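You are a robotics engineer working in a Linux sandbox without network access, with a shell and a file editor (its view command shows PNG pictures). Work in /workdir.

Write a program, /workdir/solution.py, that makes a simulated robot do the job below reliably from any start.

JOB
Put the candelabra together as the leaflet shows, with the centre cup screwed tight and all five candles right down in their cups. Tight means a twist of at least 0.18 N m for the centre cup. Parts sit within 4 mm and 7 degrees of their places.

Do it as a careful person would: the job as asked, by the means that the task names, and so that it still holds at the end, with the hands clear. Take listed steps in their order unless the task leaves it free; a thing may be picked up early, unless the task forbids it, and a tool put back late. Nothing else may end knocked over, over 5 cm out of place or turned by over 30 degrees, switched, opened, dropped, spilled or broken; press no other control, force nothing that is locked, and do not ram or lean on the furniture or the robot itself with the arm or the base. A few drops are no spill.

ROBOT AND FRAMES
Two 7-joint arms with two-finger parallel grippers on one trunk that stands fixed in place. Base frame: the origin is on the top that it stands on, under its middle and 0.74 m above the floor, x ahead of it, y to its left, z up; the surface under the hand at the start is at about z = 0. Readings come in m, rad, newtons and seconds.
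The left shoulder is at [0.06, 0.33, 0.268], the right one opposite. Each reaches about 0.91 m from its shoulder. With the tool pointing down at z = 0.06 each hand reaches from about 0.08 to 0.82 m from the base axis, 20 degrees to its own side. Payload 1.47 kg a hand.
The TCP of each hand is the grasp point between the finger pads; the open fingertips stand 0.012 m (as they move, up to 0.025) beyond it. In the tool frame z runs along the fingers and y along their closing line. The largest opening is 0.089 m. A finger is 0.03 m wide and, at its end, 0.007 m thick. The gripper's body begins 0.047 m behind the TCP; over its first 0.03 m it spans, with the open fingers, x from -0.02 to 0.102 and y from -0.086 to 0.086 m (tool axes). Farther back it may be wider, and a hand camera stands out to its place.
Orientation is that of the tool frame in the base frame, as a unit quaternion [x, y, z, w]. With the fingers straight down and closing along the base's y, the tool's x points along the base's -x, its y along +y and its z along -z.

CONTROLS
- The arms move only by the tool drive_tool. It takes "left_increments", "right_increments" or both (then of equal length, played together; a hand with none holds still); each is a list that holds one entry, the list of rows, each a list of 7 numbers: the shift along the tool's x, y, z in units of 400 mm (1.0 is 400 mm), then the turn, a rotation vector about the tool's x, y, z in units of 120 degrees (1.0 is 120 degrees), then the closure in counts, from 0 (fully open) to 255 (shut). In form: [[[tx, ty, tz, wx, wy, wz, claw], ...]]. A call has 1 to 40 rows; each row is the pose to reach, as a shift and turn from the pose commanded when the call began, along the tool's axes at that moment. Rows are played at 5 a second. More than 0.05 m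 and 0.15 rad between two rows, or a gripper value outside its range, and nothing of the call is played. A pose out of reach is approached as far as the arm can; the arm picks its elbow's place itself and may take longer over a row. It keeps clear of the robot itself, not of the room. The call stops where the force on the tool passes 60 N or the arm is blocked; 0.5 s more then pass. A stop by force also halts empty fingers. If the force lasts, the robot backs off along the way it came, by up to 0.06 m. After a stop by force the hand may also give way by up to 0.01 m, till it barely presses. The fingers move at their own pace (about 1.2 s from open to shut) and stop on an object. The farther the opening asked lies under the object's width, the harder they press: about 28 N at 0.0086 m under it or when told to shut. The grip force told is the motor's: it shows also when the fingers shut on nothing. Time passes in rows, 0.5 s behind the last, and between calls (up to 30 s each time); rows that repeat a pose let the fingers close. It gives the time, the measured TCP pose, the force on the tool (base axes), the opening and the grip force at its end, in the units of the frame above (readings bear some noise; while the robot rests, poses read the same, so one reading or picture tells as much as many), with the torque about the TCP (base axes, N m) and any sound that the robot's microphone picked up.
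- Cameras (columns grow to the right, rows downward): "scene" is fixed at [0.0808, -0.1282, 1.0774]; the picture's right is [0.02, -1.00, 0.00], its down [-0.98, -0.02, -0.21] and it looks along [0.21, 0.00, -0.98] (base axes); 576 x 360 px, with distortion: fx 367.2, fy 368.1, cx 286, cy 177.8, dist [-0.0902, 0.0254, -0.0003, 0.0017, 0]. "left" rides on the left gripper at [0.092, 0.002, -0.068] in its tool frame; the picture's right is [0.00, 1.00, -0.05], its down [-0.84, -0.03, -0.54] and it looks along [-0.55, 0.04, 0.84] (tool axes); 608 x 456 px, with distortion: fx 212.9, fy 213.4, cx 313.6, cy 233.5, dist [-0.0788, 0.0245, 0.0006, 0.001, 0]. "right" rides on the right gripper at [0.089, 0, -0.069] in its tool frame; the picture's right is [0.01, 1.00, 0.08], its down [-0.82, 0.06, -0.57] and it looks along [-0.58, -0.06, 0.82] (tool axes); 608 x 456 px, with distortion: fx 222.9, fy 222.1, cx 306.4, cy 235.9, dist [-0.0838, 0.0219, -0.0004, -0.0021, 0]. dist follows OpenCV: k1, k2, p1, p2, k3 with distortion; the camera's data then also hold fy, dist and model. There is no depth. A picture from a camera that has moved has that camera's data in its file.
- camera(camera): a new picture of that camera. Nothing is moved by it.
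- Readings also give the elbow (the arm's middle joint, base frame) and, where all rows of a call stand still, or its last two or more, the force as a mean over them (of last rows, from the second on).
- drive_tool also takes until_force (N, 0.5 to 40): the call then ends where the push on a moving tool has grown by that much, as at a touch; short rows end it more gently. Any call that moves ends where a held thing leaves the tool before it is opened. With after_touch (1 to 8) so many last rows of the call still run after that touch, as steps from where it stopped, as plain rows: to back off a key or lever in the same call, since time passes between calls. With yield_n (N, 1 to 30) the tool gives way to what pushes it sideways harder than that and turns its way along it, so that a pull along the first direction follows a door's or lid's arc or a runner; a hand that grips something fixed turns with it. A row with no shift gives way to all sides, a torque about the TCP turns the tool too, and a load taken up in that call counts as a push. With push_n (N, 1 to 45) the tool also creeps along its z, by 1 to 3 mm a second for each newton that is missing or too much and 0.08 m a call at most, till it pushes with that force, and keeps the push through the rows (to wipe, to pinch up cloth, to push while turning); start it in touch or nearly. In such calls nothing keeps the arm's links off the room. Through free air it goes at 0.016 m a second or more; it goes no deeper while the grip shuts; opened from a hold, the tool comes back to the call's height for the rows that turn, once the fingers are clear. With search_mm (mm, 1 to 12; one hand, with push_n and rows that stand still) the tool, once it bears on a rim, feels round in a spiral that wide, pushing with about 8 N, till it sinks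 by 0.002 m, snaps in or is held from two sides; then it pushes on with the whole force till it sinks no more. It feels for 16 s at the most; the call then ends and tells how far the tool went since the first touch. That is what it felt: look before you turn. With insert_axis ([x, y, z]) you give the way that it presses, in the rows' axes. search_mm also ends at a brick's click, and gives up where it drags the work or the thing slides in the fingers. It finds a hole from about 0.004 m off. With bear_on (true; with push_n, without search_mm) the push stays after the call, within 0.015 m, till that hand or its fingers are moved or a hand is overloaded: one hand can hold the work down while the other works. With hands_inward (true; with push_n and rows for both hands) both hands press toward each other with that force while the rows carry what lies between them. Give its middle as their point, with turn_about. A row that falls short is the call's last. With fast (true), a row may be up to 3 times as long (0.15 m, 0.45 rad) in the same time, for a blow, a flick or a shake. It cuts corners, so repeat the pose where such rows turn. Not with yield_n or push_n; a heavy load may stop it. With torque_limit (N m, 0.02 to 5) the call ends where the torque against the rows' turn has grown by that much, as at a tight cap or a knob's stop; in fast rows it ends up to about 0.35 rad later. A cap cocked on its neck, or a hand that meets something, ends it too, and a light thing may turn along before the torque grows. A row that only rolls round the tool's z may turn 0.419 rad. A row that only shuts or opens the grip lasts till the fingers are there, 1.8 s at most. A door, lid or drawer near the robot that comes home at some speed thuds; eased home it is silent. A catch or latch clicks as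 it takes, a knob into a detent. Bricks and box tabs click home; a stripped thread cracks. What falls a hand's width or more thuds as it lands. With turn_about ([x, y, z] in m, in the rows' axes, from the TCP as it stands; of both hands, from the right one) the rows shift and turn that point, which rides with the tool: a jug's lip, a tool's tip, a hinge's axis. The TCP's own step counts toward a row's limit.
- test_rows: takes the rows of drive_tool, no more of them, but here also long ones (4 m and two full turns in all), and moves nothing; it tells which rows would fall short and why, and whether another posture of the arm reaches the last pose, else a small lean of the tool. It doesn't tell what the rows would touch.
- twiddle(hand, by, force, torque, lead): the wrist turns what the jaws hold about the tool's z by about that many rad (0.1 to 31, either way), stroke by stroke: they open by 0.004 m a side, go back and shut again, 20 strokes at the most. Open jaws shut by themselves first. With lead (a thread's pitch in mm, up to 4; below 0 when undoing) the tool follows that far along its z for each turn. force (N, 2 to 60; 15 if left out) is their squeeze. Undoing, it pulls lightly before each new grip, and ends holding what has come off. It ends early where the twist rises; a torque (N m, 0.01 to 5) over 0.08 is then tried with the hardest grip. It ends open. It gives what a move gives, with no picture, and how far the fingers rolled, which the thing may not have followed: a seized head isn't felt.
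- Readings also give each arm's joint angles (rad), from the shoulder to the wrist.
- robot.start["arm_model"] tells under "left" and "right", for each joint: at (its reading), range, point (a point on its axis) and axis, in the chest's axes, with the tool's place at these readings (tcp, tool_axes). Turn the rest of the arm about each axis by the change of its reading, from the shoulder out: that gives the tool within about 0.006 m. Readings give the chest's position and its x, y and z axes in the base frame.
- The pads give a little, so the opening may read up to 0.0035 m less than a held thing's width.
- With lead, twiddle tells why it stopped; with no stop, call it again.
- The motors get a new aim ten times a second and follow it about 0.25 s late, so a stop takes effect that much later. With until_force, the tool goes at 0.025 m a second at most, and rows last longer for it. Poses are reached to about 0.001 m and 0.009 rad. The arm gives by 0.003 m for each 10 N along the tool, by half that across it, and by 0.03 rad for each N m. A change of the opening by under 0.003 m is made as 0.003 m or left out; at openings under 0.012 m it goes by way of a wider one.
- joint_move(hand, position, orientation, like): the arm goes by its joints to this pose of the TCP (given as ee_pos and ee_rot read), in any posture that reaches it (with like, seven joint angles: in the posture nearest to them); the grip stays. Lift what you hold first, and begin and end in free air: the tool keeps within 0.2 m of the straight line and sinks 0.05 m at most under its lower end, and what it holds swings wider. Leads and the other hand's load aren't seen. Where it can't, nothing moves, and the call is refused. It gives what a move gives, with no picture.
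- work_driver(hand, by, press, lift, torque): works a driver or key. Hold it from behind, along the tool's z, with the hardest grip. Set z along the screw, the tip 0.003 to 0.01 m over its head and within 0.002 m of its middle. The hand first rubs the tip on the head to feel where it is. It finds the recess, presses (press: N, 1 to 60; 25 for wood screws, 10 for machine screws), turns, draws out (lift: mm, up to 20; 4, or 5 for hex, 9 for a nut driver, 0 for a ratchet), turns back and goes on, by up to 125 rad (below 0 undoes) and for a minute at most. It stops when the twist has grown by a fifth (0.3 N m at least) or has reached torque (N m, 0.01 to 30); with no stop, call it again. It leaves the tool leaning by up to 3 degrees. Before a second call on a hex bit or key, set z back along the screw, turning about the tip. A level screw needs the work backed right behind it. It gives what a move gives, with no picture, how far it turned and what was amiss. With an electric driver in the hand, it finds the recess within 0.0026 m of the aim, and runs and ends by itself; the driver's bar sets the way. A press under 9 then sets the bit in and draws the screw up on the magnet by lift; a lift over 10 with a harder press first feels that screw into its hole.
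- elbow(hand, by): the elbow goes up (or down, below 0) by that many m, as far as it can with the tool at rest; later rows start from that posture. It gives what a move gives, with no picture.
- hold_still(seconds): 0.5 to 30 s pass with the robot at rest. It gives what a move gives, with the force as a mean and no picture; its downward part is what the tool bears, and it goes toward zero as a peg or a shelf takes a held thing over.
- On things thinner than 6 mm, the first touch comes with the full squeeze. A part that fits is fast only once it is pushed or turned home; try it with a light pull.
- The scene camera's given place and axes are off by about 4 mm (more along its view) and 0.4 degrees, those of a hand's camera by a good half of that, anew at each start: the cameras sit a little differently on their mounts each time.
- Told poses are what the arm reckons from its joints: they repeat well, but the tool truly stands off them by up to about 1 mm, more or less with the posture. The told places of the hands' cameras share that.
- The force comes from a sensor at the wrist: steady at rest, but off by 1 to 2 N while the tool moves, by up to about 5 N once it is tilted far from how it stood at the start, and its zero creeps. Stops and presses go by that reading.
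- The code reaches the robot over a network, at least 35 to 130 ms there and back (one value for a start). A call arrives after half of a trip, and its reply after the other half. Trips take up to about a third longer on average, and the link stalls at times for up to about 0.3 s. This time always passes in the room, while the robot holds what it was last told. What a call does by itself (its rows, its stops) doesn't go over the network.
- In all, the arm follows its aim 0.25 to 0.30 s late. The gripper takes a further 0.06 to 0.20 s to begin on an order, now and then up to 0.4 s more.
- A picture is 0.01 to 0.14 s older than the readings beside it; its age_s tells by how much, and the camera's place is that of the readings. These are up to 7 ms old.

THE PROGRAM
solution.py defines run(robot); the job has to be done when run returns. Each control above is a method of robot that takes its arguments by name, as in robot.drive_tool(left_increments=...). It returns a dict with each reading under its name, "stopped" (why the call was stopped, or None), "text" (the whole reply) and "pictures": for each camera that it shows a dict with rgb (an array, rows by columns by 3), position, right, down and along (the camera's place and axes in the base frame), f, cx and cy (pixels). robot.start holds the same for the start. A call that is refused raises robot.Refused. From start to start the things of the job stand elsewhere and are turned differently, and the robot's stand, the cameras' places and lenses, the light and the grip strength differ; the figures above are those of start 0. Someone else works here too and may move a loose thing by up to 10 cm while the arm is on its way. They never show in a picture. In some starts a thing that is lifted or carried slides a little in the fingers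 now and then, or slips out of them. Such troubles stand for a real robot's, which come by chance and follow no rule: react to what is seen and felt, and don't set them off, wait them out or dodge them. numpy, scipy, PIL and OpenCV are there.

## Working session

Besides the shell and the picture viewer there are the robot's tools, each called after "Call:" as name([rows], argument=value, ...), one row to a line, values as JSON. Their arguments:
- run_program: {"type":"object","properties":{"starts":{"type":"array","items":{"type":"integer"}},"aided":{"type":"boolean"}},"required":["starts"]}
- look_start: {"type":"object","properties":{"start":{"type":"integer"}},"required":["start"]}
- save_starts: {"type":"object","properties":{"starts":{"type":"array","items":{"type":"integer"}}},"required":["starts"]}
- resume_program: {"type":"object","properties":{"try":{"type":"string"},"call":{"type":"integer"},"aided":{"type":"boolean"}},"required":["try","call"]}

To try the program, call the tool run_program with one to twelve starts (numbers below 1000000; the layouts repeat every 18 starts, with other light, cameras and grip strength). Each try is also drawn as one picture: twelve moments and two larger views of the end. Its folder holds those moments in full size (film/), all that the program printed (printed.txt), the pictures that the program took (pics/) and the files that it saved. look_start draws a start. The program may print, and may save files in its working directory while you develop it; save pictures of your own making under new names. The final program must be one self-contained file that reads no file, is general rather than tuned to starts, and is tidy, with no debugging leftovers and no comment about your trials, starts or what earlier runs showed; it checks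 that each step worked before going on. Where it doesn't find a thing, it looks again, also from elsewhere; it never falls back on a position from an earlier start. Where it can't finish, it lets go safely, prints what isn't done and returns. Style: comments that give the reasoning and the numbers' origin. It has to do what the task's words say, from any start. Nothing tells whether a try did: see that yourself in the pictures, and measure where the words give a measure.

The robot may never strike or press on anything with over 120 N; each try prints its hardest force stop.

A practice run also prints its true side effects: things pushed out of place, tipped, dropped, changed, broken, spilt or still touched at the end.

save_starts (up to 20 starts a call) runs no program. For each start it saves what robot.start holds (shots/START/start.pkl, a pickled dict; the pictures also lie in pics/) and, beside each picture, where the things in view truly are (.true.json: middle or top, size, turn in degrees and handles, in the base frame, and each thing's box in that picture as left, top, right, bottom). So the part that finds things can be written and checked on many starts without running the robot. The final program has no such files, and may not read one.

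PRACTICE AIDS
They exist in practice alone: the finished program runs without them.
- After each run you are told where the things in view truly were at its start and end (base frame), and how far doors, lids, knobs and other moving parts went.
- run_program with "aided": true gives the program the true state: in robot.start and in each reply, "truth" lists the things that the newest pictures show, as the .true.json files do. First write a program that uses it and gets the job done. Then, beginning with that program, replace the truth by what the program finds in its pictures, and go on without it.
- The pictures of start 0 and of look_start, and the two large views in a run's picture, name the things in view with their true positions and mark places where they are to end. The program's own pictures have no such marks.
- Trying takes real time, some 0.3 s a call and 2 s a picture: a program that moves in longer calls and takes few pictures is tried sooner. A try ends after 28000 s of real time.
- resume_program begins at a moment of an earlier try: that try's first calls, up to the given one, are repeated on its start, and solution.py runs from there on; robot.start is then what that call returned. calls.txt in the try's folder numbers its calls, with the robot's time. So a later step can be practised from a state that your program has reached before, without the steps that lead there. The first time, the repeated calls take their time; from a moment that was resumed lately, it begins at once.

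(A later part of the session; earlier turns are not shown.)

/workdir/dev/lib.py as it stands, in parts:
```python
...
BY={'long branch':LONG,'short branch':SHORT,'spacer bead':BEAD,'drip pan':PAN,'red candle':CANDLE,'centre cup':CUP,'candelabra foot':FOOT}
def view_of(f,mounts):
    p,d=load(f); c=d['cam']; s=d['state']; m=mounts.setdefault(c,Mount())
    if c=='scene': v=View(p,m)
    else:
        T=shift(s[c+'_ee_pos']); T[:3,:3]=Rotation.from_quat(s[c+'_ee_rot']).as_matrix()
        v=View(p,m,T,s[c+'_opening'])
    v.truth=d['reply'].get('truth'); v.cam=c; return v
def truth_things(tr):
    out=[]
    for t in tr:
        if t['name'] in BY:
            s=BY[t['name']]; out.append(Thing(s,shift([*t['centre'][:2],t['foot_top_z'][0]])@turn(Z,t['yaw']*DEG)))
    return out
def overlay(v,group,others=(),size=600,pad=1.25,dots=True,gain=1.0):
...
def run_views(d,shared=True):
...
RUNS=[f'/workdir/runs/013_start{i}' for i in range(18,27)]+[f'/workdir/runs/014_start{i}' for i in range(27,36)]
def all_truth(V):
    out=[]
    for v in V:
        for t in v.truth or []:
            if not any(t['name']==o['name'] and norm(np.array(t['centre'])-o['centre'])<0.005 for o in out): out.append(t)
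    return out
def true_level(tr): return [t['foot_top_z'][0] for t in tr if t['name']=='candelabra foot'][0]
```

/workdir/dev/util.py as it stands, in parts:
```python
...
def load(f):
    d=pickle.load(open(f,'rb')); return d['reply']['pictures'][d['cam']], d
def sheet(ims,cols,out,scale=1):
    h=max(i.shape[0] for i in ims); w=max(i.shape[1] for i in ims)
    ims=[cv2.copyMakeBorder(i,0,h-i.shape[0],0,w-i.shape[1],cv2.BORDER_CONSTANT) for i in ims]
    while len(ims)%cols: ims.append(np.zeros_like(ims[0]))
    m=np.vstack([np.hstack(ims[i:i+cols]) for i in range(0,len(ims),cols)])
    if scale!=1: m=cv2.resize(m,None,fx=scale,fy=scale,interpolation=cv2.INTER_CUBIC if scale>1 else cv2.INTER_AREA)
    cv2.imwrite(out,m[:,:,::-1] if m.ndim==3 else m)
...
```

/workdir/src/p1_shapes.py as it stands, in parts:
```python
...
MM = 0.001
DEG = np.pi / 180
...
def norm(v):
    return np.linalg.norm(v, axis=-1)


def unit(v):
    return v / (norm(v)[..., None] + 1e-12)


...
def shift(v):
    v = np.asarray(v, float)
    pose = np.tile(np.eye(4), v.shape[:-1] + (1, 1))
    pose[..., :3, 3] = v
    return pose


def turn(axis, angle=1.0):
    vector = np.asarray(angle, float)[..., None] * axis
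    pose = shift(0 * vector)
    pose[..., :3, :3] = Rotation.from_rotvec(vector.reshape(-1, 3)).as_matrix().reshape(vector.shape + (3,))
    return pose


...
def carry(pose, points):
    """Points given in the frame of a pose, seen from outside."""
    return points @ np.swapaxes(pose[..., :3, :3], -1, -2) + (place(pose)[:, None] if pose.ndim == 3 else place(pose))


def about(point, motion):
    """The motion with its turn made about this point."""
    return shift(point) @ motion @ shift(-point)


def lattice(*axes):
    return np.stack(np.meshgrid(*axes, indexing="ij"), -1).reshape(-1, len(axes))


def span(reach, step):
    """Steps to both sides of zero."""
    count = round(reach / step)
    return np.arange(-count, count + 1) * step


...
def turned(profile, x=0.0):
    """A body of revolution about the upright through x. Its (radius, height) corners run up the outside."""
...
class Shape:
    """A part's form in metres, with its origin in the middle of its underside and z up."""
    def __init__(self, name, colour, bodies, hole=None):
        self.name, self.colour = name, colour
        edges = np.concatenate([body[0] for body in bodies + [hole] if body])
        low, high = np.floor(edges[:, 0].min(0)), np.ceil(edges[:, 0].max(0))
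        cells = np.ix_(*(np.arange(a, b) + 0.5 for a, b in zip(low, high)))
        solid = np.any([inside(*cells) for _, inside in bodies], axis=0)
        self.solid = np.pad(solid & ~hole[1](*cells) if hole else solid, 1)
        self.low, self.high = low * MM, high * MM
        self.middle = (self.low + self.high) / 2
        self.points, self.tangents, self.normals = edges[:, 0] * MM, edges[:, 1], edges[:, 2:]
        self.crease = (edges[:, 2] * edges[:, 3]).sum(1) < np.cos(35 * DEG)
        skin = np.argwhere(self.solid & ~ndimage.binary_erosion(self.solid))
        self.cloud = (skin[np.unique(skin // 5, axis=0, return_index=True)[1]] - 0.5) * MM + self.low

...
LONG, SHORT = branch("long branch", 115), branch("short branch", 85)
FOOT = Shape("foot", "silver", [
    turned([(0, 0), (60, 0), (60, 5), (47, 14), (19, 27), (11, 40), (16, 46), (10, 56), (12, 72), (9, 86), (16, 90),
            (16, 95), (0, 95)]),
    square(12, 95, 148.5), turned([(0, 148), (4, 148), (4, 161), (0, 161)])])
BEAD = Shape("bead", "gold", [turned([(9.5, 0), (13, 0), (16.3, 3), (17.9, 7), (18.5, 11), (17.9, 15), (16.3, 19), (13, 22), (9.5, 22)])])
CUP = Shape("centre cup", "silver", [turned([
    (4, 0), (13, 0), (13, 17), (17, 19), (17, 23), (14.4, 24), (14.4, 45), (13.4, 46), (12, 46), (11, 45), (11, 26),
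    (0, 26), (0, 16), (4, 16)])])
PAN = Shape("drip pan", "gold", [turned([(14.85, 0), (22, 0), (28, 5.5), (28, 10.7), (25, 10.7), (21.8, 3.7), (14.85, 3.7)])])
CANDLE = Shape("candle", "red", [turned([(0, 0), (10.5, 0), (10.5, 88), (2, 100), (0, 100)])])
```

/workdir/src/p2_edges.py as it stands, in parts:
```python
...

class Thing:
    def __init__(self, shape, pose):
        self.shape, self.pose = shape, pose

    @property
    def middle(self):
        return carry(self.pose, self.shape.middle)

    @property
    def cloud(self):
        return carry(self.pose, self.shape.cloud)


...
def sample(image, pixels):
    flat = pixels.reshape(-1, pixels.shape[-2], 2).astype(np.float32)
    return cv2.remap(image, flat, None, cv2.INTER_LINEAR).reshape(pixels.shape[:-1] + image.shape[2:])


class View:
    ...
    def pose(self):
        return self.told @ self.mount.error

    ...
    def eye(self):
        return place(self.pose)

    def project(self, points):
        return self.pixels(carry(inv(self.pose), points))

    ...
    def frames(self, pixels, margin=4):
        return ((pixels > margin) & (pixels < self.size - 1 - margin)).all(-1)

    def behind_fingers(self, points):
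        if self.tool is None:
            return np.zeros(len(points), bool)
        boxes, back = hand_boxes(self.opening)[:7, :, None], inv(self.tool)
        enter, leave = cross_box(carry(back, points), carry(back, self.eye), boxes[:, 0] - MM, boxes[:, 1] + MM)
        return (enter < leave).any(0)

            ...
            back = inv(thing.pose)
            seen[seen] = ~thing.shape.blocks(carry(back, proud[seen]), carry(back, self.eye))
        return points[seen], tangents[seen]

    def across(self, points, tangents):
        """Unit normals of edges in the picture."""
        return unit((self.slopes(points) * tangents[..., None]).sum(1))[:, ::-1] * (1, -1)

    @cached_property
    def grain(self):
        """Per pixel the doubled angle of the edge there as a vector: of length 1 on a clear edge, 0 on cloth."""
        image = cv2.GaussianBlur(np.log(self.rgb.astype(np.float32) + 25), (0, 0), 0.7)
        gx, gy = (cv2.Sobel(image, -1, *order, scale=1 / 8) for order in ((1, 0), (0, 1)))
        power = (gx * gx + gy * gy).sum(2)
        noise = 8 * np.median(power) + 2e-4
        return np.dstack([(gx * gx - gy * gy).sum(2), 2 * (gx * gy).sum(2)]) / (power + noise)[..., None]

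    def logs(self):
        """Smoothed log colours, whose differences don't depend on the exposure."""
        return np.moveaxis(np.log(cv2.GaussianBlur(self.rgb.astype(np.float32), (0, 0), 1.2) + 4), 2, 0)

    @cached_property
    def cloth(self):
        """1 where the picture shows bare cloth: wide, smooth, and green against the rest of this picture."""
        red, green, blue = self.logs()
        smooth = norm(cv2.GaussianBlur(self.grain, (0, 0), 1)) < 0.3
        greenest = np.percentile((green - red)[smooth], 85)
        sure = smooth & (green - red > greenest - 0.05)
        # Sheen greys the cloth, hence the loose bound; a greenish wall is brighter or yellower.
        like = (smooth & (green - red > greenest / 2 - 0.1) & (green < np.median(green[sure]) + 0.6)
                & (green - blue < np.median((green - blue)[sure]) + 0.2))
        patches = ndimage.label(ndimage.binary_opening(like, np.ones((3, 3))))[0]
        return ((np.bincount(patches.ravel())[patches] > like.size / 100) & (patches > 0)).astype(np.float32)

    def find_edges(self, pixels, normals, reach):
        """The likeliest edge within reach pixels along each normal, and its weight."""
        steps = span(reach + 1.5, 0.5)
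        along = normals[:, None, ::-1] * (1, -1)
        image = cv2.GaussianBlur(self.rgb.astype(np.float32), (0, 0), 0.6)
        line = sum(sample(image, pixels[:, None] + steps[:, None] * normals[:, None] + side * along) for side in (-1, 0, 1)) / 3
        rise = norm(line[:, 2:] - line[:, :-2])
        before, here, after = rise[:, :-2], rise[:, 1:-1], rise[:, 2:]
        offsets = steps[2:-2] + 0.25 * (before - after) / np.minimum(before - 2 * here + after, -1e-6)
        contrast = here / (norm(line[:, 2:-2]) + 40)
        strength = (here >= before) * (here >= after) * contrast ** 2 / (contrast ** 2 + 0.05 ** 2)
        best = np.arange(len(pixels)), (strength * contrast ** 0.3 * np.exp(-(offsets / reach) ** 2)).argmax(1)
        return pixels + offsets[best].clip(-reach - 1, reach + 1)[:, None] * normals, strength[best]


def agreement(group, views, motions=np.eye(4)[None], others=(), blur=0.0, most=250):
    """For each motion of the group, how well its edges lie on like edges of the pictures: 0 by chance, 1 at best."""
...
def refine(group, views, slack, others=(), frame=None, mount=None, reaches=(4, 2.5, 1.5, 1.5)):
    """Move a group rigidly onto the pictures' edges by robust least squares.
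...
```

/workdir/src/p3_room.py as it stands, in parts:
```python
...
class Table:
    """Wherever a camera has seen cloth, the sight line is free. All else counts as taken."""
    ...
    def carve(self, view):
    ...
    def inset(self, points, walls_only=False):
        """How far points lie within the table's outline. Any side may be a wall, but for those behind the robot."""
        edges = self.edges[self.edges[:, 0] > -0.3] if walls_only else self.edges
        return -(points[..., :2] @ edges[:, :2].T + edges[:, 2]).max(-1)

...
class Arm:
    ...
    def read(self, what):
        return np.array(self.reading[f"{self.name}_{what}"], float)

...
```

View /workdir/view/a.png

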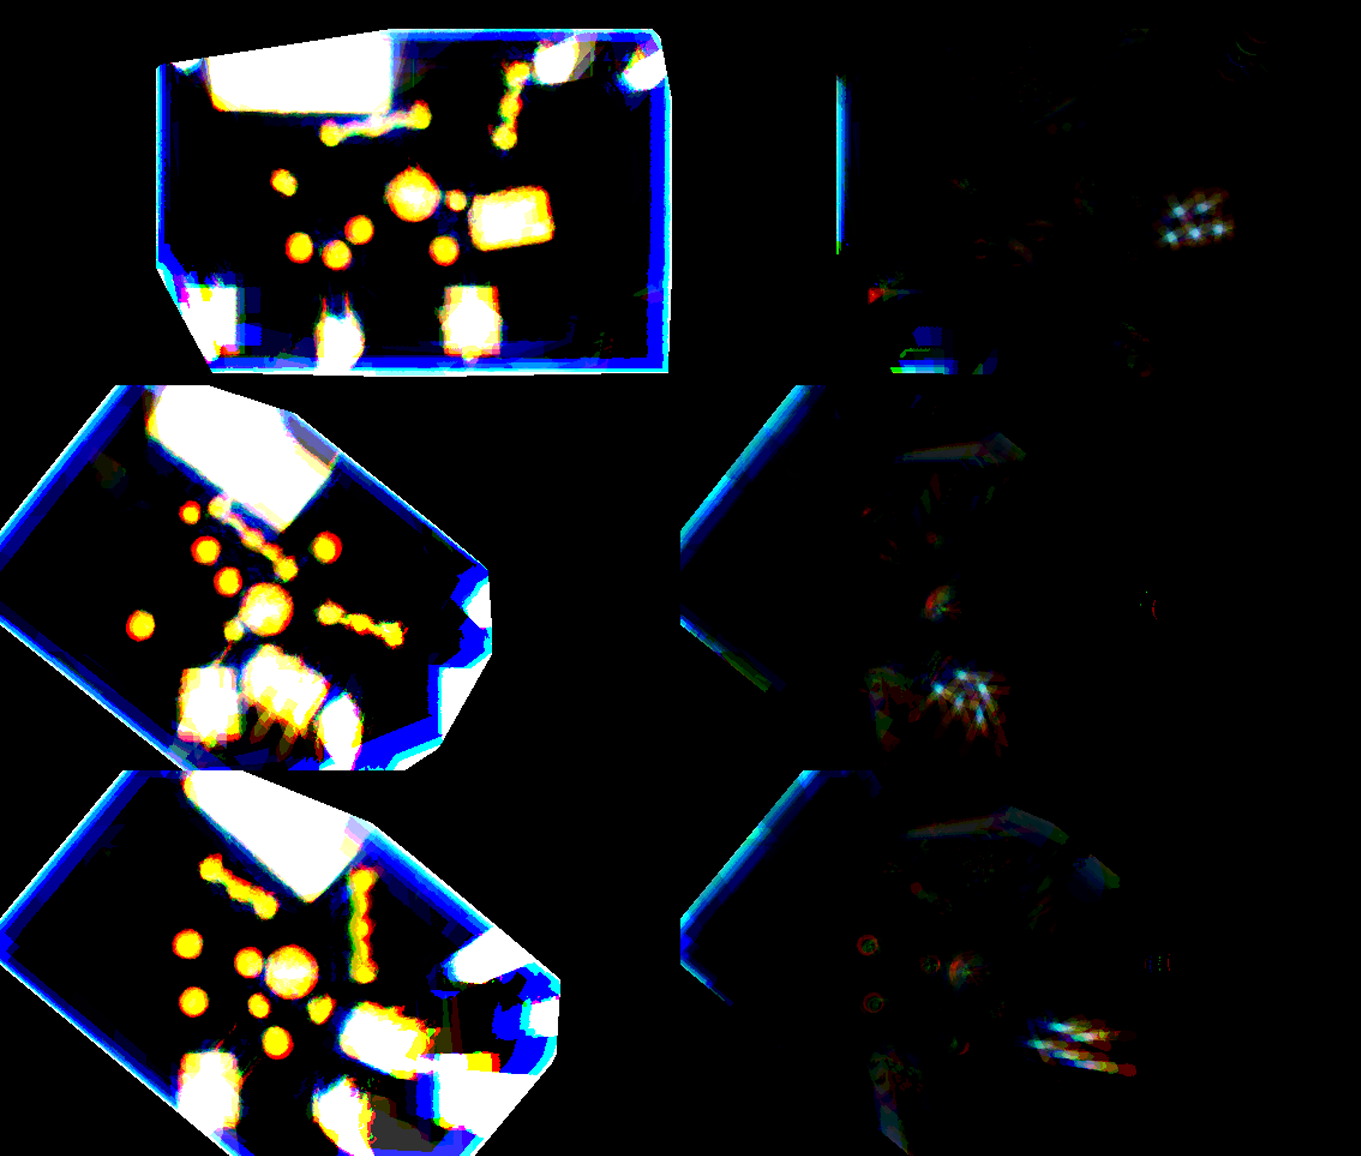

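```bash
cd /workdir && cat > src/p4_find.py <<'E'


# ---------------------------------------------------------------------------
# Finding the parts
# ---------------------------------------------------------------------------

UPRIGHT, LYING, INVERTED = np.eye(4), turn(X, np.pi / 2), turn(X, np.pi)
# How each part can rest, and the turn about the vertical after which it looks the same from afar (0: round).
RESTS = {FOOT: [(UPRIGHT, 0)],
         LONG: [(UPRIGHT, np.pi), (LYING, 2 * np.pi)],
         SHORT: [(UPRIGHT, np.pi), (LYING, 2 * np.pi)],
         CANDLE: [(UPRIGHT, 0), (LYING, 2 * np.pi)],
         PAN: [(UPRIGHT, 0), (INVERTED, 0)],
         CUP: [(UPRIGHT, 0), (INVERTED, 0), (LYING, 2 * np.pi)],
         BEAD: [(UPRIGHT, 0), (LYING, np.pi)]}


def rested(shape, poses, level):
    """The poses raised or lowered till the part's lowest point is at that level."""
    return shift((level - carry(poses, shape.points)[..., 2].min(-1))[..., None] * Z) @ poses


class Plan:
    """The table from above: where do the pictures agree that something stands, and where something red?"""

    CELL = 0.003

    def __init__(self, table, views):
        xs, ys = 0.38 + span(0.48, self.CELL), span(0.85, self.CELL)
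        self.cells = lattice(xs, ys, [table.level]).reshape(len(xs), len(ys), 3)
        within = table.inset(self.cells) > 0
        # One slice cuts all that lies on the table, two more cut standing candles.
        points = self.cells[within] + np.array([0.01, 0.035, 0.09])[:, None, None] * Z
        votes = np.zeros(points.shape)
        for view in views:
            pixels = view.project(points)
            framed = view.frames(pixels)
            column, row = pixels[framed].round().astype(int).T
            votes[framed] += np.c_[np.ones(len(row)), view.cloth[row, column], view.tints[row, column, 0] > RED]
        bare, red = np.moveaxis(votes[..., 1:] / (votes[..., :1] + 0.1), -1, 0)
        solid = (1 - 2.5 * bare).clip(0, None)
        self.solid, self.red_low, self.red_high = np.zeros((3, len(xs), len(ys)), np.float32)
        self.solid[within], self.red_low[within], self.red_high[within] = solid[0], (solid * red)[0], (solid * red)[1:].min(0)

    def proposals(self, shape, rest, period, count):
        """Poses at which the part's footprint is best filled and best set off from its surroundings."""
        poses = rested(shape, turn(Z, np.arange(0, period or 1e-3, 0.008 / shape.radius)) @ rest @ shift(-shape.middle), 0)
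        half = int(shape.radius / self.CELL) + 8
        # Shadows and blur widen what isn't cloth by about two cells.
        layer, halo = (self.solid, 2.3) if shape is not CANDLE else (self.red_low if period else self.red_high, 1)
        scores = []
        for points in carry(poses, shape.points):
            outside = np.ones((2 * half + 1,) * 2, bool)
            outside[tuple((points[:, :2].T / self.CELL).round().astype(int) + half)] = False
            inner = ndimage.binary_fill_holes(ndimage.distance_transform_edt(outside) <= halo)
            ring = ndimage.binary_dilation(inner, iterations=3) & ~inner
            scores.append(cv2.filter2D(layer, -1, inner / inner.sum() - ring / ring.sum()))
        best = np.max(scores, 0)
        peaks = (best == ndimage.maximum_filter(best, 9)) & (best > 0.1)
        order = np.argsort(-best[peaks])[:count]
        self.scores = best[peaks][order]
        return shift(self.cells[peaks][order]) @ poses[np.argmax(scores, 0)[peaks][order]]
E
python3 - <<'E'
import re
s=open('/workdir/src/p1_shapes.py').read()
s=s.replace("""        self.middle = (self.low + self.high) / 2
""","""        self.middle, self.radius = (self.low + self.high) / 2, norm(self.high - self.low) / 2
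""")
open('/workdir/src/p1_shapes.py','w').write(s)
s=open('/workdir/src/p2_edges.py').read()
old=s[s.index("    def logs(self):"):s.index("    def find_edges")]
new='''    @cached_property
    def tints(self):
        """Per pixel the logs of red over green, of green over blue, and of green."""
        red, green, blue = np.moveaxis(np.log(cv2.GaussianBlur(self.rgb.astype(np.float32), (0, 0), 1.2) + 4), 2, 0)
        return np.dstack([red - green, green - blue, green])

    @cached_property
    def cloth(self):
        """Where the picture shows bare cloth: wide, smooth, and green against the rest of this picture."""
        redness, yellowness, brightness = np.moveaxis(self.tints, 2, 0)
        smooth = norm(cv2.GaussianBlur(self.grain, (0, 0), 1)) < 0.3
        greenest = np.percentile(redness[smooth], 15)
        sure = smooth & (redness < greenest + 0.05)
        # Sheen greys the cloth, hence the loose bound; a greenish wall is brighter or yellower.
        like = (smooth & (redness < greenest / 2 + 0.1) & (brightness < np.median(brightness[sure]) + 0.6)
                & (yellowness < np.median(yellowness[sure]) + 0.2))
        patches = ndimage.label(ndimage.binary_opening(like, np.ones((3, 3))))[0]
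        return (np.bincount(patches.ravel())[patches] > like.size / 100) & (patches > 0)

'''
s=s.replace(old,new).replace("class Thing:","RED, GOLD = 0.6, 0.47  # tints midway between those of wax, brass and silver\n\n\nclass Thing:")
open('/workdir/src/p2_edges.py','w').write(s)
E
cat > /tmp/a.py <<'E'
exec(open('dev/lib.py').read())
ims=[]
for d in RUNS:
    V,M,L=run_views(d); tr=all_truth(V); tb=Table(); tb.level=-0.005
    for v in V: tb.carve(v)
    t0=time.time(); R=Plan(tb,V); t1=time.time()
    s=d[-2:]+' '
    for name,shape in BY.items():
        ts=[t for t in tr if t['name']==name]
        rest,per=RESTS[shape][-1 if ts[0]['tilt']>45 else 0]
        P=R.proposals(shape,rest,per,40); mids=carry(P,shape.middle[None])[:,0]
        s+=name[:6]+(str(ts[0]['tilt']) if ts[0]['tilt'] else '')+' '
        for t in ts:
            e=norm((mids-t['centre'])[:,:2]); k=e.argmin(); s+='%d(%.0f,%.0f) '%(k,e[k]*1000,R.scores[k]*10)
    print(s,'%.1f %.1f'%(t1-t0,time.time()-t1))
E
python3 /tmp/a.py
```

```text
18 long b 0(4,5) short  0(2,5) spacer 0(4,8) drip p 1(2,8) 0(2,8) 3(2,8) 2(1,8) red ca 1(1,4) 2(1,4) 0(4,4) 3(1,4) 4(3,3) centre90 1(8,7) candel 0(4,9)  0.9 1.6
19 long b 0(4,7) short  0(4,7) spacer 0(2,8) drip p 2(2,8) 3(5,8) 1(3,8) 0(1,8) red ca 0(1,5) 1(1,5) 2(0,5) 8(4,4) 9(1,4) centre90 0(5,7) candel 0(4,8)  1.7 1.8
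20 long b 0(7,5) short  0(7,6) spacer 0(4,8) drip p 2(4,8) 3(3,8) 1(3,8) 0(4,9) red ca 0(3,5) 3(1,4) 4(1,4) 8(1,4) 7(1,4) centre90 1(7,7) candel 0(3,9)  1.3 1.7
21 long b 0(7,6) short  0(6,6) spacer 0(4,8) drip p 3(4,7) 2(1,8) 0(1,8) 1(3,8) red ca 0(0,5) 2(0,5) 1(1,5) 4(1,4) 3(1,4) centre 1(9,7) candel 0(4,9)  0.7 1.2
22 long b 0(5,7) short  0(4,7) spacer 0(2,8) drip p 2(2,9) 0(5,9) 3(1,8) 1(0,9) red ca 2(2,3) 3(1,3) 4(4,3) 1(1,3) 0(1,4) centre 7(3,5) candel 0(3,9)  1.7 1.5
23 long b 0(11,5) short  0(4,6) spacer 0(5,7) drip p 13(7,6) 0(4,8) 1(2,7) 2(4,7) red ca 5(1,4) 6(1,4) 1(2,4) 0(3,5) 2(2,4) centre 1(5,6) candel 0(5,9)  2.8 1.2
24 long b 2(2,4) short  0(3,7) spacer 0(3,8) drip p 3(3,8) 2(7,8) 1(6,8) 0(3,8) red ca 3(3,4) 2(4,4) 5(1,4) 4(1,4) 7(3,3) centre90 2(1,6) candel 0(4,8)  0.7 1.4
25 long b 0(6,6) short  0(5,6) spacer 0(4,8) drip p 3(3,8) 2(6,8) 0(3,8) 1(6,8) red ca 0(2,4) 12(5,3) 7(4,3) 4(5,3) 3(6,4) centre 1(3,6) candel 0(4,8)  0.5 1.3
26 long b 0(5,7) short  0(2,6) spacer 0(3,8) drip p 0(3,8) 2(2,8) 3(3,8) 1(3,8) red ca 0(4,5) 2(2,5) 1(3,5) 13(4,4) 3(2,4) centre90 3(5,6) candel 0(2,8)  0.9 1.4
27 long b 0(6,4) short  0(4,5) spacer 0(11,6) drip p 8(1,6) 0(2,8) 1(1,8) 2(3,8) red ca 4(1,3) 11(1,3) 5(0,3) 0(1,5) 1(1,4) centre90 1(8,6) candel 0(3,9)  0.7 1.6
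28 long b 0(4,5) short  0(3,6) spacer 0(4,7) drip p 0(2,8) 2(2,8) 3(2,8) 1(0,8) red ca 0(3,4) 3(1,4) 4(3,3) 2(3,4) 1(4,4) centre 1(6,7) candel 0(3,9)  0.6 1.4
29 long b 0(7,6) short  1(8,4) spacer 0(4,9) drip p 0(3,9) 1(1,8) 3(2,8) 2(3,8) red ca 6(2,4) 3(1,5) 2(1,5) 1(2,5) 4(2,4) centre 1(7,7) candel 0(3,9)  1.2 1.6
30 long b 0(6,5) short  0(4,6) spacer 0(3,8) drip p 3(3,8) 0(0,9) 2(2,9) 1(2,9) red ca 2(2,5) 0(1,5) 4(2,4) 5(0,4) 1(2,5) centre 1(4,7) candel 0(5,9)  1.0 1.2
31 long b 0(4,5) short  0(5,5) spacer 4(4,5) drip p 0(4,8) 4(1,7) 1(2,8) 2(4,8) red ca 6(3,4) 4(0,4) 2(0,4) 0(4,4) 7(1,4) centre90 1(8,6) candel 0(4,9)  0.6 1.4
32 long b 0(5,6) short  0(4,5) spacer 0(2,8) drip p 2(2,8) 1(4,8) 3(3,7) 0(4,8) red ca 1(2,5) 2(1,5) 4(2,4) 3(1,4) 5(1,4) centre90 0(7,7) candel 0(5,8)  1.4 1.5
33 long b 0(2,5) short  0(1,7) spacer 0(4,8) drip p 1(3,8) 2(3,8) 3(2,8) 0(4,9) red ca 0(1,4) 3(2,4) 1(1,4) 4(4,4) 6(2,3) centre 1(2,7) candel 0(4,9)  1.4 1.4
34 long b 0(4,7) short  0(2,6) spacer 0(4,7) drip p 0(5,8) 2(5,8) 3(1,8) 1(4,8) red ca 0(1,5) 3(2,4) 2(5,4) 4(3,3) 1(3,4) centre 1(7,6) candel 0(2,8)  0.8 1.2
35 long b 0(3,6) short  0(5,7) spacer 0(5,8) drip p 0(4,8) 2(3,7) 1(5,7) 3(2,7) red ca 3(3,4) 2(3,4) 5(3,4) 1(6,4) 7(3,3) centre90 12(5,5) candel 0(1,8)  2.0 1.8
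```

```bash
cd /workdir && sed -i '/self.scores = best/d' src/p4_find.py && cat >> src/p4_find.py <<'E'


def fineness(view, point):
    """Pixels to a metre at that point."""
    return view.focal[0] / norm(point - view.eye)


def clearest(thing, views, count):
    """The views that show the thing whole and largest."""
    def merit(view):
        shown = view.frames(view.project(thing.cloud)) & ~view.behind_fingers(thing.cloud)
        return (shown.mean() - 0.5) * fineness(view, thing.middle) * unit(view.eye - thing.middle)[2]

    merits = np.array([merit(view) for view in views])
    return [views[i] for i in np.argsort(-merits)[:count] if merits[i] > 0]


def seek(group, views, reach, swing=0.0, others=()):
    """Shift the group along the table and turn it about the vertical to where it agrees best, coarse to fine."""
    pixel = 1 / max(fineness(view, group[0].middle) for view in views)
    radius = max(thing.shape.radius for thing in group)
    while reach > 1.5 * pixel:
        step = max(reach / 8, pixel)
        x, y, yaw = lattice(span(reach, step), span(reach, step), span(swing, 2 * step / radius)).T
        motions = shift(np.c_[x, y, 0 * x]) @ about(group[0].middle, turn(Z, yaw))
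        best = motions[agreement(group, views, motions, others, blur=0.5 * step / pixel, most=150).argmax()]
        for thing in group:
            thing.pose = best @ thing.pose
        reach, swing = 1.4 * step, min(swing, 3 * step / radius)


def colour(thing, views):
    tints = np.concatenate([sample(np.dstack([view.tints, view.cloth]), view.project(thing.cloud)) for view in views])
    redness, yellowness, bare = np.median(tints[np.argsort(tints[:, 3], kind="stable")][:max(1, (tints[:, 3] < 0.5).sum())], 0)[[0, 1, 3]]
    return "red" if redness > RED else "gold" if yellowness > GOLD else "silver"
E
cat > /tmp/a.py <<'E'
exec(open('dev/lib.py').read())
for d in RUNS[int(sys.argv[1])::2]:
    V,M,L=run_views(d); tr=all_truth(V); tb=Table(); tb.level=-0.005
    for v in V: tb.carve(v)
    R=Plan(tb,V); t0=time.time()
    foot=Thing(FOOT,R.proposals(FOOT,UPRIGHT,0,1)[0]); seek([foot],clearest(foot,V,4),0.014)
    zs=[]
    for c in M:
        vs=clearest(foot,[v for v in V if v.cam==c],6)
        if len(vs)>2: refine([foot],vs,[.005,.005,.005,0,0,0],mount=M[c],reaches=(5,4,2.5,1.5)); zs.append(foot.pose[2,3])
    tb.level=np.mean(zs); R=Plan(tb,V)
    s=d[-2:]+' z %s '%((np.array(zs)-true_level(tr))*1000).round(1); t1=time.time()
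    for name,shape in BY.items():
        ts=[t for t in tr if t['name']==name]; good=[];bad=[];alt=[]
        for ri,(rest,per) in enumerate(RESTS[shape]):
            for P in R.proposals(shape,rest,per,4 if shape.radius>.08 else 16):
                t=Thing(shape,shift(0.004*Z*(shape is CANDLE and ri==0))@P); vs=clearest(t,V,4)
                if not vs: continue
                col=colour(t,vs)
                near=min(norm((t.middle-x['centre'])[:2]) for x in ts)<0.012
                if col!=shape.colour:
                    if near: s+='COLOUR! '
                    continue
                seek([t],vs,0.012,0.016/shape.radius*bool(per)); sc=agreement([t],vs)[0]
                ok=min(norm((t.middle-x['centre'])[:2]) for x in ts)<0.006
                (bad if not ok else good if (ri==len(RESTS[shape])-1 if ts[0]['tilt']>45 else ri==0) else alt).append(int(sc*100))
        s+='| %s %s a%d b%d '%(name[:6],sorted(good),max(alt+[0]),max(bad+[0]))
    print(s,'%.1f %.1f'%(t1-t0,time.time()-t1),flush=True)
E
python3 /tmp/a.py 0 > /tmp/o0 & python3 /tmp/a.py 1 >/tmp/o1; wait; sort /tmp/o0 /tmp/o1
```

```text
18 z [-8.4 -3.5] | long b [55] a0 b18 | short  [55] a0 b26 | spacer [78] a45 b58 | drip p [81, 85, 85, 88] a87 b12 COLOUR! COLOUR! | red ca [60, 62, 64, 65, 67] a0 b12 | centre [21] a0 b52 | candel [62] a0 b28  2.9 17.6
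19 z [ 0.3 -4.7] | long b [52] a0 b19 | short  [43] a11 b27 | spacer [79] a55 b52 | drip p [78, 83, 83, 85] a80 b43 | red ca [56, 59, 62, 63, 64] a0 b3 | centre [15] a0 b47 | candel [56] a0 b17  3.5 26.6
20 z [0.1] | long b [41] a12 b12 | short  [52] a16 b23 | spacer [80] a53 b52 | drip p [79, 80, 83, 84] a82 b43 COLOUR! | red ca [54, 56, 56, 57, 58] a0 b30 | centre [21] a11 b48 | candel [58] a0 b37  1.7 22.8
21 z [0.5] | long b [37] a13 b12 | short  [52] a0 b18 | spacer [74] a46 b49 | drip p [56, 70, 74, 78] a78 b41 COLOUR! COLOUR! COLOUR! | red ca [64, 66, 67, 69, 69] a0 b29 | centre [57] a48 b46 | candel [56] a0 b23  2.0 24.5
22 z [ 1.8 -3.6] | long b [53] a0 b14 | short  [44] a14 b25 | spacer [72] a38 b48 | drip p [80, 81, 81, 82] a75 b37 | red ca [62, 62, 64, 65, 67] a0 b30 | centre [54] a45 b46 | candel [61] a0 b20  2.9 27.8
23 z [ 1.  -2.8] | long b [51] a19 b16 | short  [51] a17 b34 | spacer [75] a47 b53 | drip p [81, 82, 84, 87] a84 b24 COLOUR! | red ca [67, 67, 68, 68, 71] a0 b30 | centre [57] a48 b48 | candel [65] a0 b34  2.9 21.4
24 z [ 1.4 -2.1] | long b [56] a0 b25 | short  [52] a0 b26 | spacer [80] a54 b58 | drip p [84, 85, 86, 86] a83 b0 COLOUR! COLOUR! COLOUR! | red ca [63, 67, 68, 68, 69] a0 b17 | centre [21] a0 b48 | candel [64] a0 b25  2.2 26.7
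25 z [ 1.9 -3.5] | long b [51] a0 b18 | short  [54] a0 b23 | spacer [77] a46 b52 | drip p [82, 84, 87, 90] a88 b56 COLOUR! COLOUR! COLOUR! COLOUR! | red ca [63, 66, 69] a0 b3 | centre [60] a52 b55 | candel [64] a0 b27  2.1 18.1
26 z [-4.8 -2.6] | long b [48] a19 b16 | short  [51] a0 b22 | spacer [75] a39 b50 | drip p [78, 80, 83, 84] a80 b20 | red ca [51, 54, 55, 57, 59] a0 b29 | centre [21] a0 b51 | candel [61] a0 b27  3.3 32.6
27 z [0.7] | long b [58] a0 b18 | short  [50] a17 b23 | spacer [78] a50 b55 | drip p [81, 82, 82, 85] a82 b0 | red ca [58, 61, 64] a0 b60 | centre [] a0 b51 | candel [63] a0 b21  1.2 24.7
28 z [-0.2] | long b [48] a15 b23 | short  [42] a0 b23 | spacer [74] a44 b51 | drip p [79, 80, 81, 83] a81 b41 | red ca [57, 59, 63, 63, 67] a0 b32 | centre [50] a45 b46 | candel [54] a0 b26  1.8 22.9
29 z [-1.7 -3.8] | long b [50] a17 b15 | short  [56] a19 b24 | spacer [78] a45 b54 | drip p [78, 81, 82, 84] a79 b0 COLOUR! COLOUR! | red ca [70, 73, 73, 73, 74] a0 b32 | centre [55] a47 b44 | candel [68] a0 b27  3.7 25.4
30 z [-1.8 -4.6] | long b [52] a16 b13 | short  [53] a0 b27 | spacer [76] a44 b47 | drip p [79, 82, 82, 83] a80 b38 COLOUR! | red ca [55, 57, 58, 61, 65] a0 b34 | centre [59] a51 b52 | candel [58] a0 b32  3.6 26.2
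31 z [-1.9] | long b [52] a15 b12 | short  [42] a11 b28 | spacer [57] a38 b50 | drip p [80, 83, 83, 85] a80 b43 | red ca [55, 57, 58, 59, 60] a0 b31 | centre [16] a0 b52 | candel [52] a0 b28  2.8 23.5
32 z [ 1.6 -1.3] | long b [51] a0 b22 | short  [55] a0 b23 | spacer [77] a39 b60 | drip p [79, 80, 81, 85] a83 b0 COLOUR! COLOUR! | red ca [60, 60, 66, 68, 69] a0 b8 | centre [29] a0 b49 | candel [54] a0 b27  3.2 25.3
33 z [ 4.9 -4.8] | long b [43] a0 b20 | short  [41] a16 b19 | spacer [78] a51 b54 | drip p [79, 82, 83, 83] a80 b0 | red ca [59, 60, 62, 62, 65] a0 b34 | centre [55] a41 b45 | candel [54] a0 b31  4.2 26.0
34 z [-1.4] | long b [42] a0 b17 | short  [26] a12 b22 | spacer [55] a43 b60 | drip p [71, 76, 77, 81] a83 b0 COLOUR! | red ca [64, 69, 70, 72, 72] a0 b0 | centre [45] a36 b40 | candel [55] a0 b22  1.3 19.8
35 z [-4.7  0.6] | long b [46] a17 b19 | short  [43] a10 b19 | spacer [82] a46 b49 | drip p [78, 82, 83, 83] a81 b47 COLOUR! | red ca [61, 62, 62, 63, 63] a0 b7 | centre [25] a0 b43 | candel [63] a0 b22  3.6 22.1
```

```bash
cd /workdir && ls runs/003_start0/*.pkl runs/004_start5/*.pkl runs/005_start5/*.pkl runs/007_start5/*.pkl | tr '\n' ' '; cat > /tmp/a.py <<'E'
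exec(open('dev/lib.py').read())
fs=sorted(glob.glob('runs/003_start0/*.pkl')); M={}
V=[view_of(f,M) for f in fs][11:14]
ims=[]
for v in V:
    t=Thing(CUP,shift([.399,.139,.016])@LYING@shift(-CUP.middle))
    seek([t],[v],0.012,np.pi); a=agreement([t],[v]); refine([t],[v],[.003,.003,.003,.1,.1,.1]); print(a,agreement([t],[v]),t.middle*1000,t.pose[:3,2],v.cam)
    ims+=[overlay(v,[t],dots=False,size=520),overlay(v,[t],size=520)]
sheet(ims[::2]+ims[1::2],3,'view/a.png')
E
python3 /tmp/a.py
```

```text
runs/003_start0/snap_001_leaf.pkl runs/003_start0/snap_002_leaf.pkl runs/003_start0/snap_003_leaf.pkl runs/003_start0/snap_004_leaf.pkl runs/003_start0/snap_005_leaf.pkl runs/003_start0/snap_006_leaf.pkl runs/003_start0/snap_007_leaf.pkl runs/003_start0/snap_008_leaf.pkl runs/003_start0/snap_009_leaf.pkl runs/003_start0/snap_010_leaf.pkl runs/003_start0/snap_011_cup.pkl runs/003_start0/snap_012_cup.pkl runs/003_start0/snap_013_cup.pkl runs/003_start0/snap_014_pan.pkl runs/003_start0/snap_015_foot.pkl runs/003_start0/snap_016_foot.pkl runs/003_start0/snap_017_foot.pkl runs/003_start0/snap_018_foot.pkl runs/003_start0/snap_019_foot.pkl runs/003_start0/snap_020_foot.pkl runs/003_start0/snap_021_footside.pkl runs/003_start0/snap_022_footside.pkl runs/003_start0/snap_023_bead.pkl runs/003_start0/snap_024_candles.pkl runs/003_start0/snap_025_short.pkl runs/003_start0/snap_026_short.pkl runs/003_start0/snap_027_scene.pkl runs/004_start5/snap_001_pan.pkl runs/004_start5/snap_002_pan.pkl runs/004_start5/snap_003_pan.pkl runs/004_start5/snap_004_pan.pkl runs/004_start5/snap_005_pan.pkl runs/004_start5/snap_006_pan.pkl runs/004_start5/snap_007_pan.pkl runs/004_start5/snap_008_pan.pkl runs/004_start5/snap_009_pan.pkl runs/004_start5/snap_010_pan.pkl runs/004_start5/snap_011_panside.pkl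 runs/004_start5/snap_012_beadside.pkl runs/004_start5/snap_013_beadtop.pkl runs/004_start5/snap_014_longside.pkl runs/004_start5/snap_015_longside.pkl runs/004_start5/snap_016_longside.pkl runs/004_start5/snap_017_longtop.pkl runs/004_start5/snap_018_longtop.pkl runs/004_start5/snap_019_foottop.pkl runs/004_start5/snap_020_foottop.pkl runs/004_start5/snap_021_footside.pkl runs/004_start5/snap_022_footside.pkl runs/004_start5/snap_023_cuptop.pkl runs/004_start5/snap_024_cupside.pkl runs/004_start5/snap_025_shortside.pkl runs/004_start5/snap_026_shorttop.pkl runs/004_start5/snap_027_candles.pkl runs/004_start5/snap_028_scene.pkl runs/005_start5/snap_001_claw0.pkl runs/005_start5/snap_002_claw40.pkl runs/005_start5/snap_003_claw80.pkl runs/005_start5/snap_004_claw120.pkl runs/005_start5/snap_005_claw160.pkl runs/005_start5/snap_006_claw200.pkl runs/005_start5/snap_007_claw230.pkl runs/005_start5/snap_008_claw255.pkl runs/005_start5/snap_009_foot.pkl runs/005_start5/snap_010_pre.pkl runs/005_start5/snap_011_held.pkl runs/005_start5/snap_012_over.pkl runs/005_start5/snap_013_touch.pkl runs/005_start5/snap_014_touch.pkl runs/005_start5/snap_015_after.pkl runs/005_start5/snap_016_pre.pkl runs/005_start5/snap_017_held.pkl runs/005_start5/snap_018_over.pkl runs/005_start5/snap_019_touch.pkl runs/005_start5/snap_020_after.pkl runs/005_start5/snap_021_pre.pkl runs/005_start5/snap_022_held.pkl runs/005_start5/snap_023_over.pkl runs/005_start5/snap_024_touch.pkl runs/005_start5/snap_025_touch.pkl runs/005_start5/snap_026_after.pkl runs/005_start5/snap_027_pre.pkl runs/005_start5/snap_028_held.pkl runs/005_start5/snap_029_over.pkl runs/005_start5/snap_030_touch.pkl runs/005_start5/snap_031_touch.pkl runs/005_start5/snap_032_scene.pkl runs/007_start5/snap_001_tight.pkl runs/007_start5/snap_002_held.pkl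 runs/007_start5/snap_003_over.pkl runs/007_start5/snap_004_over.pkl runs/007_start5/snap_005_touch.pkl runs/007_start5/snap_006_touch.pkl runs/007_start5/snap_007_after.pkl runs/007_start5/snap_008_held.pkl runs/007_start5/snap_009_over.pkl runs/007_start5/snap_010_over.pkl runs/007_start5/snap_011_touch.pkl runs/007_start5/snap_012_touch.pkl runs/007_start5/snap_013_after.pkl runs/007_start5/snap_014_pre.pkl runs/007_start5/snap_015_held.pkl runs/007_start5/snap_016_over.pkl runs/007_start5/snap_017_over.pkl runs/007_start5/snap_018_touch.pkl runs/007_start5/snap_019_touch.pkl runs/007_start5/snap_020_pushed.pkl runs/007_start5/snap_021_after.pkl runs/007_start5/snap_022_pre.pkl runs/007_start5/snap_023_held.pkl runs/007_start5/snap_024_over.pkl runs/007_start5/snap_025_over.pkl runs/007_start5/snap_026_touch.pkl runs/007_start5/snap_027_touch.pkl runs/007_start5/snap_028_pushed.pkl runs/007_start5/snap_029_after.pkl runs/007_start5/snap_030_pre.pkl runs/007_start5/snap_031_held.pkl runs/007_start5/snap_032_over.pkl runs/007_start5/snap_033_over.pkl runs/007_start5/snap_034_touch.pkl runs/007_start5/snap_035_touch.pkl runs/007_start5/snap_036_pushed.pkl runs/007_start5/snap_037_after.pkl [0.32] [0.29] [397.06 142.82  15.85] [-0.57 -0.82 -0.01] left
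[0.32] [0.34] [402.83 136.64  15.67] [-0.56 -0.83  0.02] left
[0.41] [0.53] [399.47 139.08  11.82] [-0.54 -0.84 -0.01] left
```

View /workdir/view/a.png

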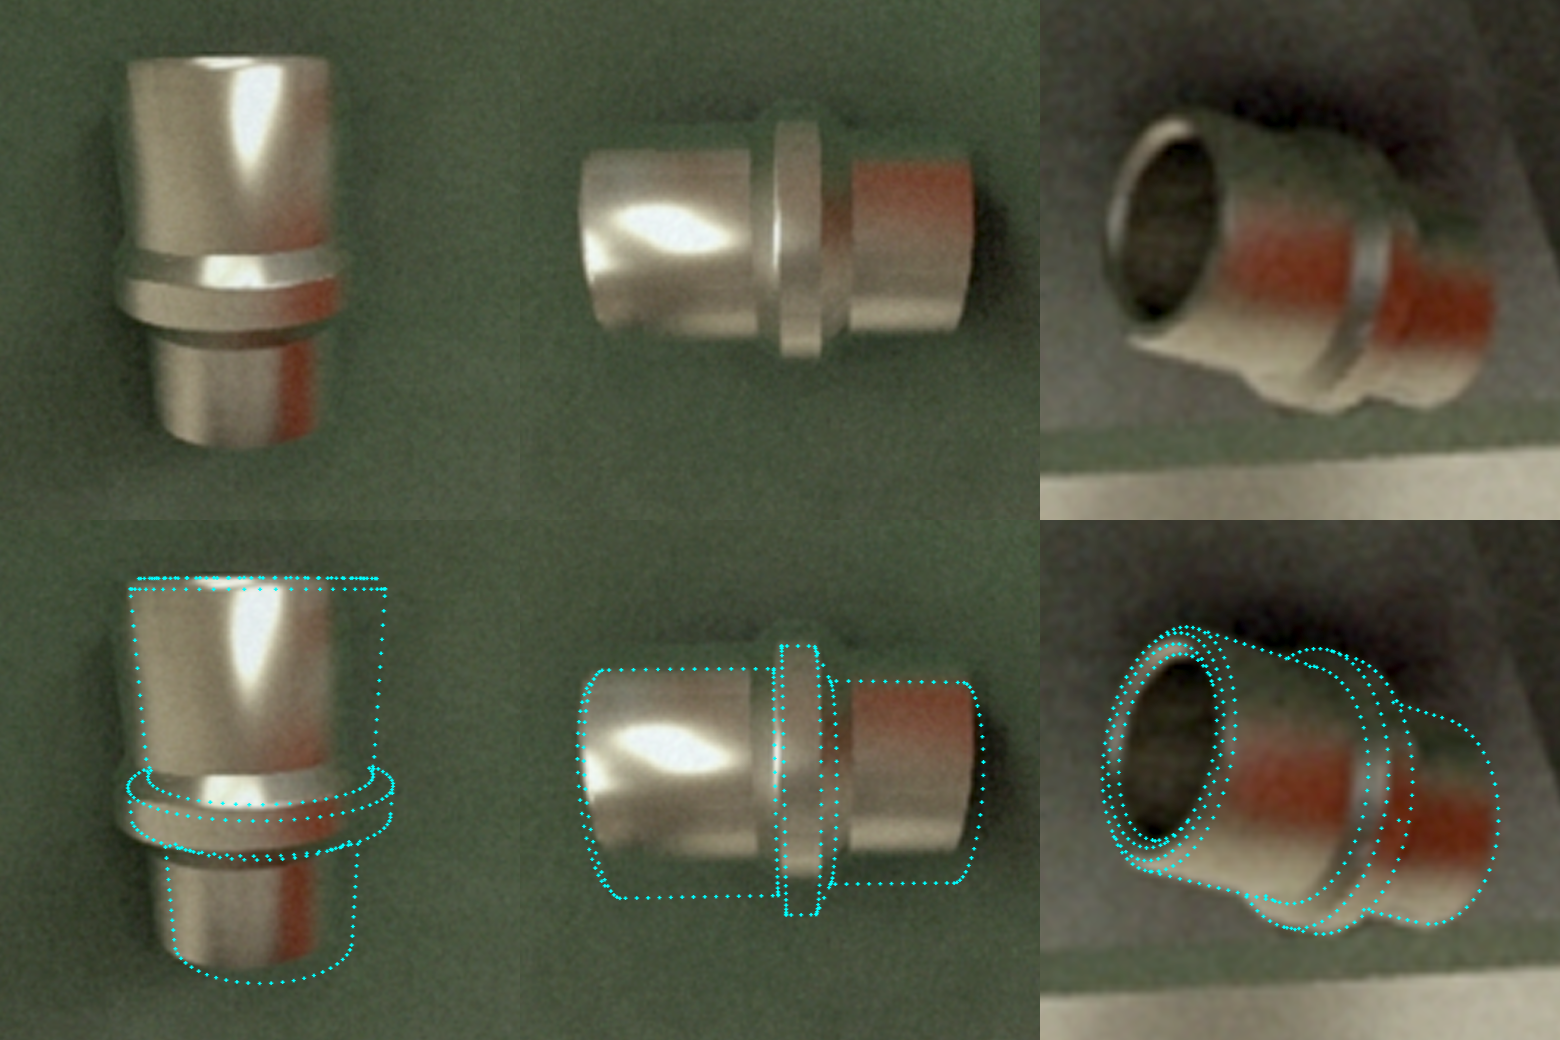

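```bash
cd /workdir && python3 - <<'E'
s=open('/workdir/src/p1_shapes.py').read()
old=s[s.index('CUP = Shape'):s.index('PAN = Shape')]
s=s.replace(old,'''CUP = Shape("centre cup", "silver", [turned([
    (4, 0), (12, 0), (12, 14), (17, 18), (17, 23), (14, 26), (14, 45), (13, 46), (11, 44.5), (11, 26), (0, 26), (0, 16),
    (4, 16)])])
''')
open('/workdir/src/p1_shapes.py','w').write(s)
E
cat > /tmp/a.py <<'E'
exec(open('dev/lib.py').read())
M={}; V=[view_of(f,M) for f in sorted(glob.glob('runs/004_start5/*.pkl')) if 'scene' not in f]
V+=[view_of(f,M) for f in sorted(glob.glob('runs/005_start5/*.pkl')) if 'foot' in f or '010_pre' in f]
M['left'].error=pickle.load(open('/tmp/m5.pkl','rb')); V=[v for v in V if v.cam=='left']
tr=all_truth(V); T=truth_things(tr); ims=[]
for shape,x0,rmax,zmax in((CUP,0,22,50),(LONG,115,22,50),(SHORT,85,22,50),(BEAD,0,22,50),(PAN,0,32,50),(LONG,0,22,50)):
    acc=0;n=0
    for t in [t for t in T if t.shape is shape]:
        vs=[v for v in clearest(t,V,30) if norm(v.eye-t.middle)<0.3]
        if not vs: continue
        refine([t],vs,[.001,.001,0,0,0,.02]); print(shape.name,len(vs),[int(np.arccos(unit(v.eye-t.middle)[2])/DEG) for v in vs])
        r,z=np.meshgrid(np.arange(3,rmax,0.2),np.arange(-2,zmax,0.2)); a=np.arange(72)*5*DEG
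        for sx in ((-x0,x0) if x0 else (0,)):
          for v in vs:
            P=lambda a: v.project(carry(t.pose,np.stack([sx+r[...,None]*np.cos(a),r[...,None]*np.sin(a),z[...,None]+0*a],-1)*MM))
            px=P(a); tx,ty=np.moveaxis(unit(P(a+1e-3)-px),-1,0)
            im=np.log(cv2.resize(v.rgb,None,fx=3,fy=3,interpolation=cv2.INTER_CUBIC).astype(np.float32)+25)
            gx,gy=(cv2.Sobel(im,-1,*o) for o in((1,0),(0,1))); G=np.dstack([(gx*gx-gy*gy).sum(2),2*(gx*gy).sum(2)]); G/=np.sqrt(norm(G))[...,None]+1e-6
            g=sample(G,px*3+1); acc=acc+(g[...,0]*(ty*ty-tx*tx)-g[...,1]*2*tx*ty).mean(-1)
    im=cv2.applyColorMap((255*(acc/acc.max()).clip(0,1)).astype(np.uint8),cv2.COLORMAP_TURBO)[::-1,:,::-1]; im=cv2.resize(im,None,fx=3,fy=3)
    for k in range(0,zmax,5):
        y=int(im.shape[0]-(k+2.1)*15); cv2.putText(im,str(k),(0,y+4),0,.4,(255,255,255))
        for j in range(5,rmax,5): cv2.circle(im,(int((j-2.9)*15),y),2,(255,255,255),-1); cv2.putText(im,str(j),(int((j-3)*15)-6,12),0,.4,(255,255,255))
    ims.append(im)
cv2.imwrite('view/a.png',np.hstack(ims)[:,:,::-1])
E
python3 /tmp/a.py
```

```text
centre cup 3 [35, 30, 64]
long branch 7 [46, 64, 59, 66, 69, 52, 73]
long branch 8 [47, 59, 64, 67, 0, 69, 54, 74]
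short branch 1 [50]
bead 10 [0, 50, 42, 34, 47, 44, 58, 70, 39, 74]
drip pan 8 [58, 28, 24, 61, 69, 68, 59, 81]Traceback (most recent call last):
  File "/tmp/a.py", line 19, in <module>
    g=sample(G,px*3+1); acc=acc+(g[...,0]*(ty*ty-tx*tx)-g[...,1]*2*tx*ty).mean(-1)
  File "/workdir/src/p2_edges.py", line 59, in sample
    return cv2.remap(image, flat, None, cv2.INTER_LINEAR).reshape(pixels.shape[:-1] + image.shape[2:])
           ~~~~~~~~~^^^^^^^^^^^^^^^^^^^^^^^^^^^^^^^^^^^^^
cv2.error: OpenCV(4.12.0) /io/opencv/modules/imgproc/src/imgwarp.cpp:1713: error: (-215:Assertion failed) dst.cols < SHRT_MAX && dst.rows < SHRT_MAX && src.cols < SHRT_MAX && src.rows < SHRT_MAX in function 'remap'
```

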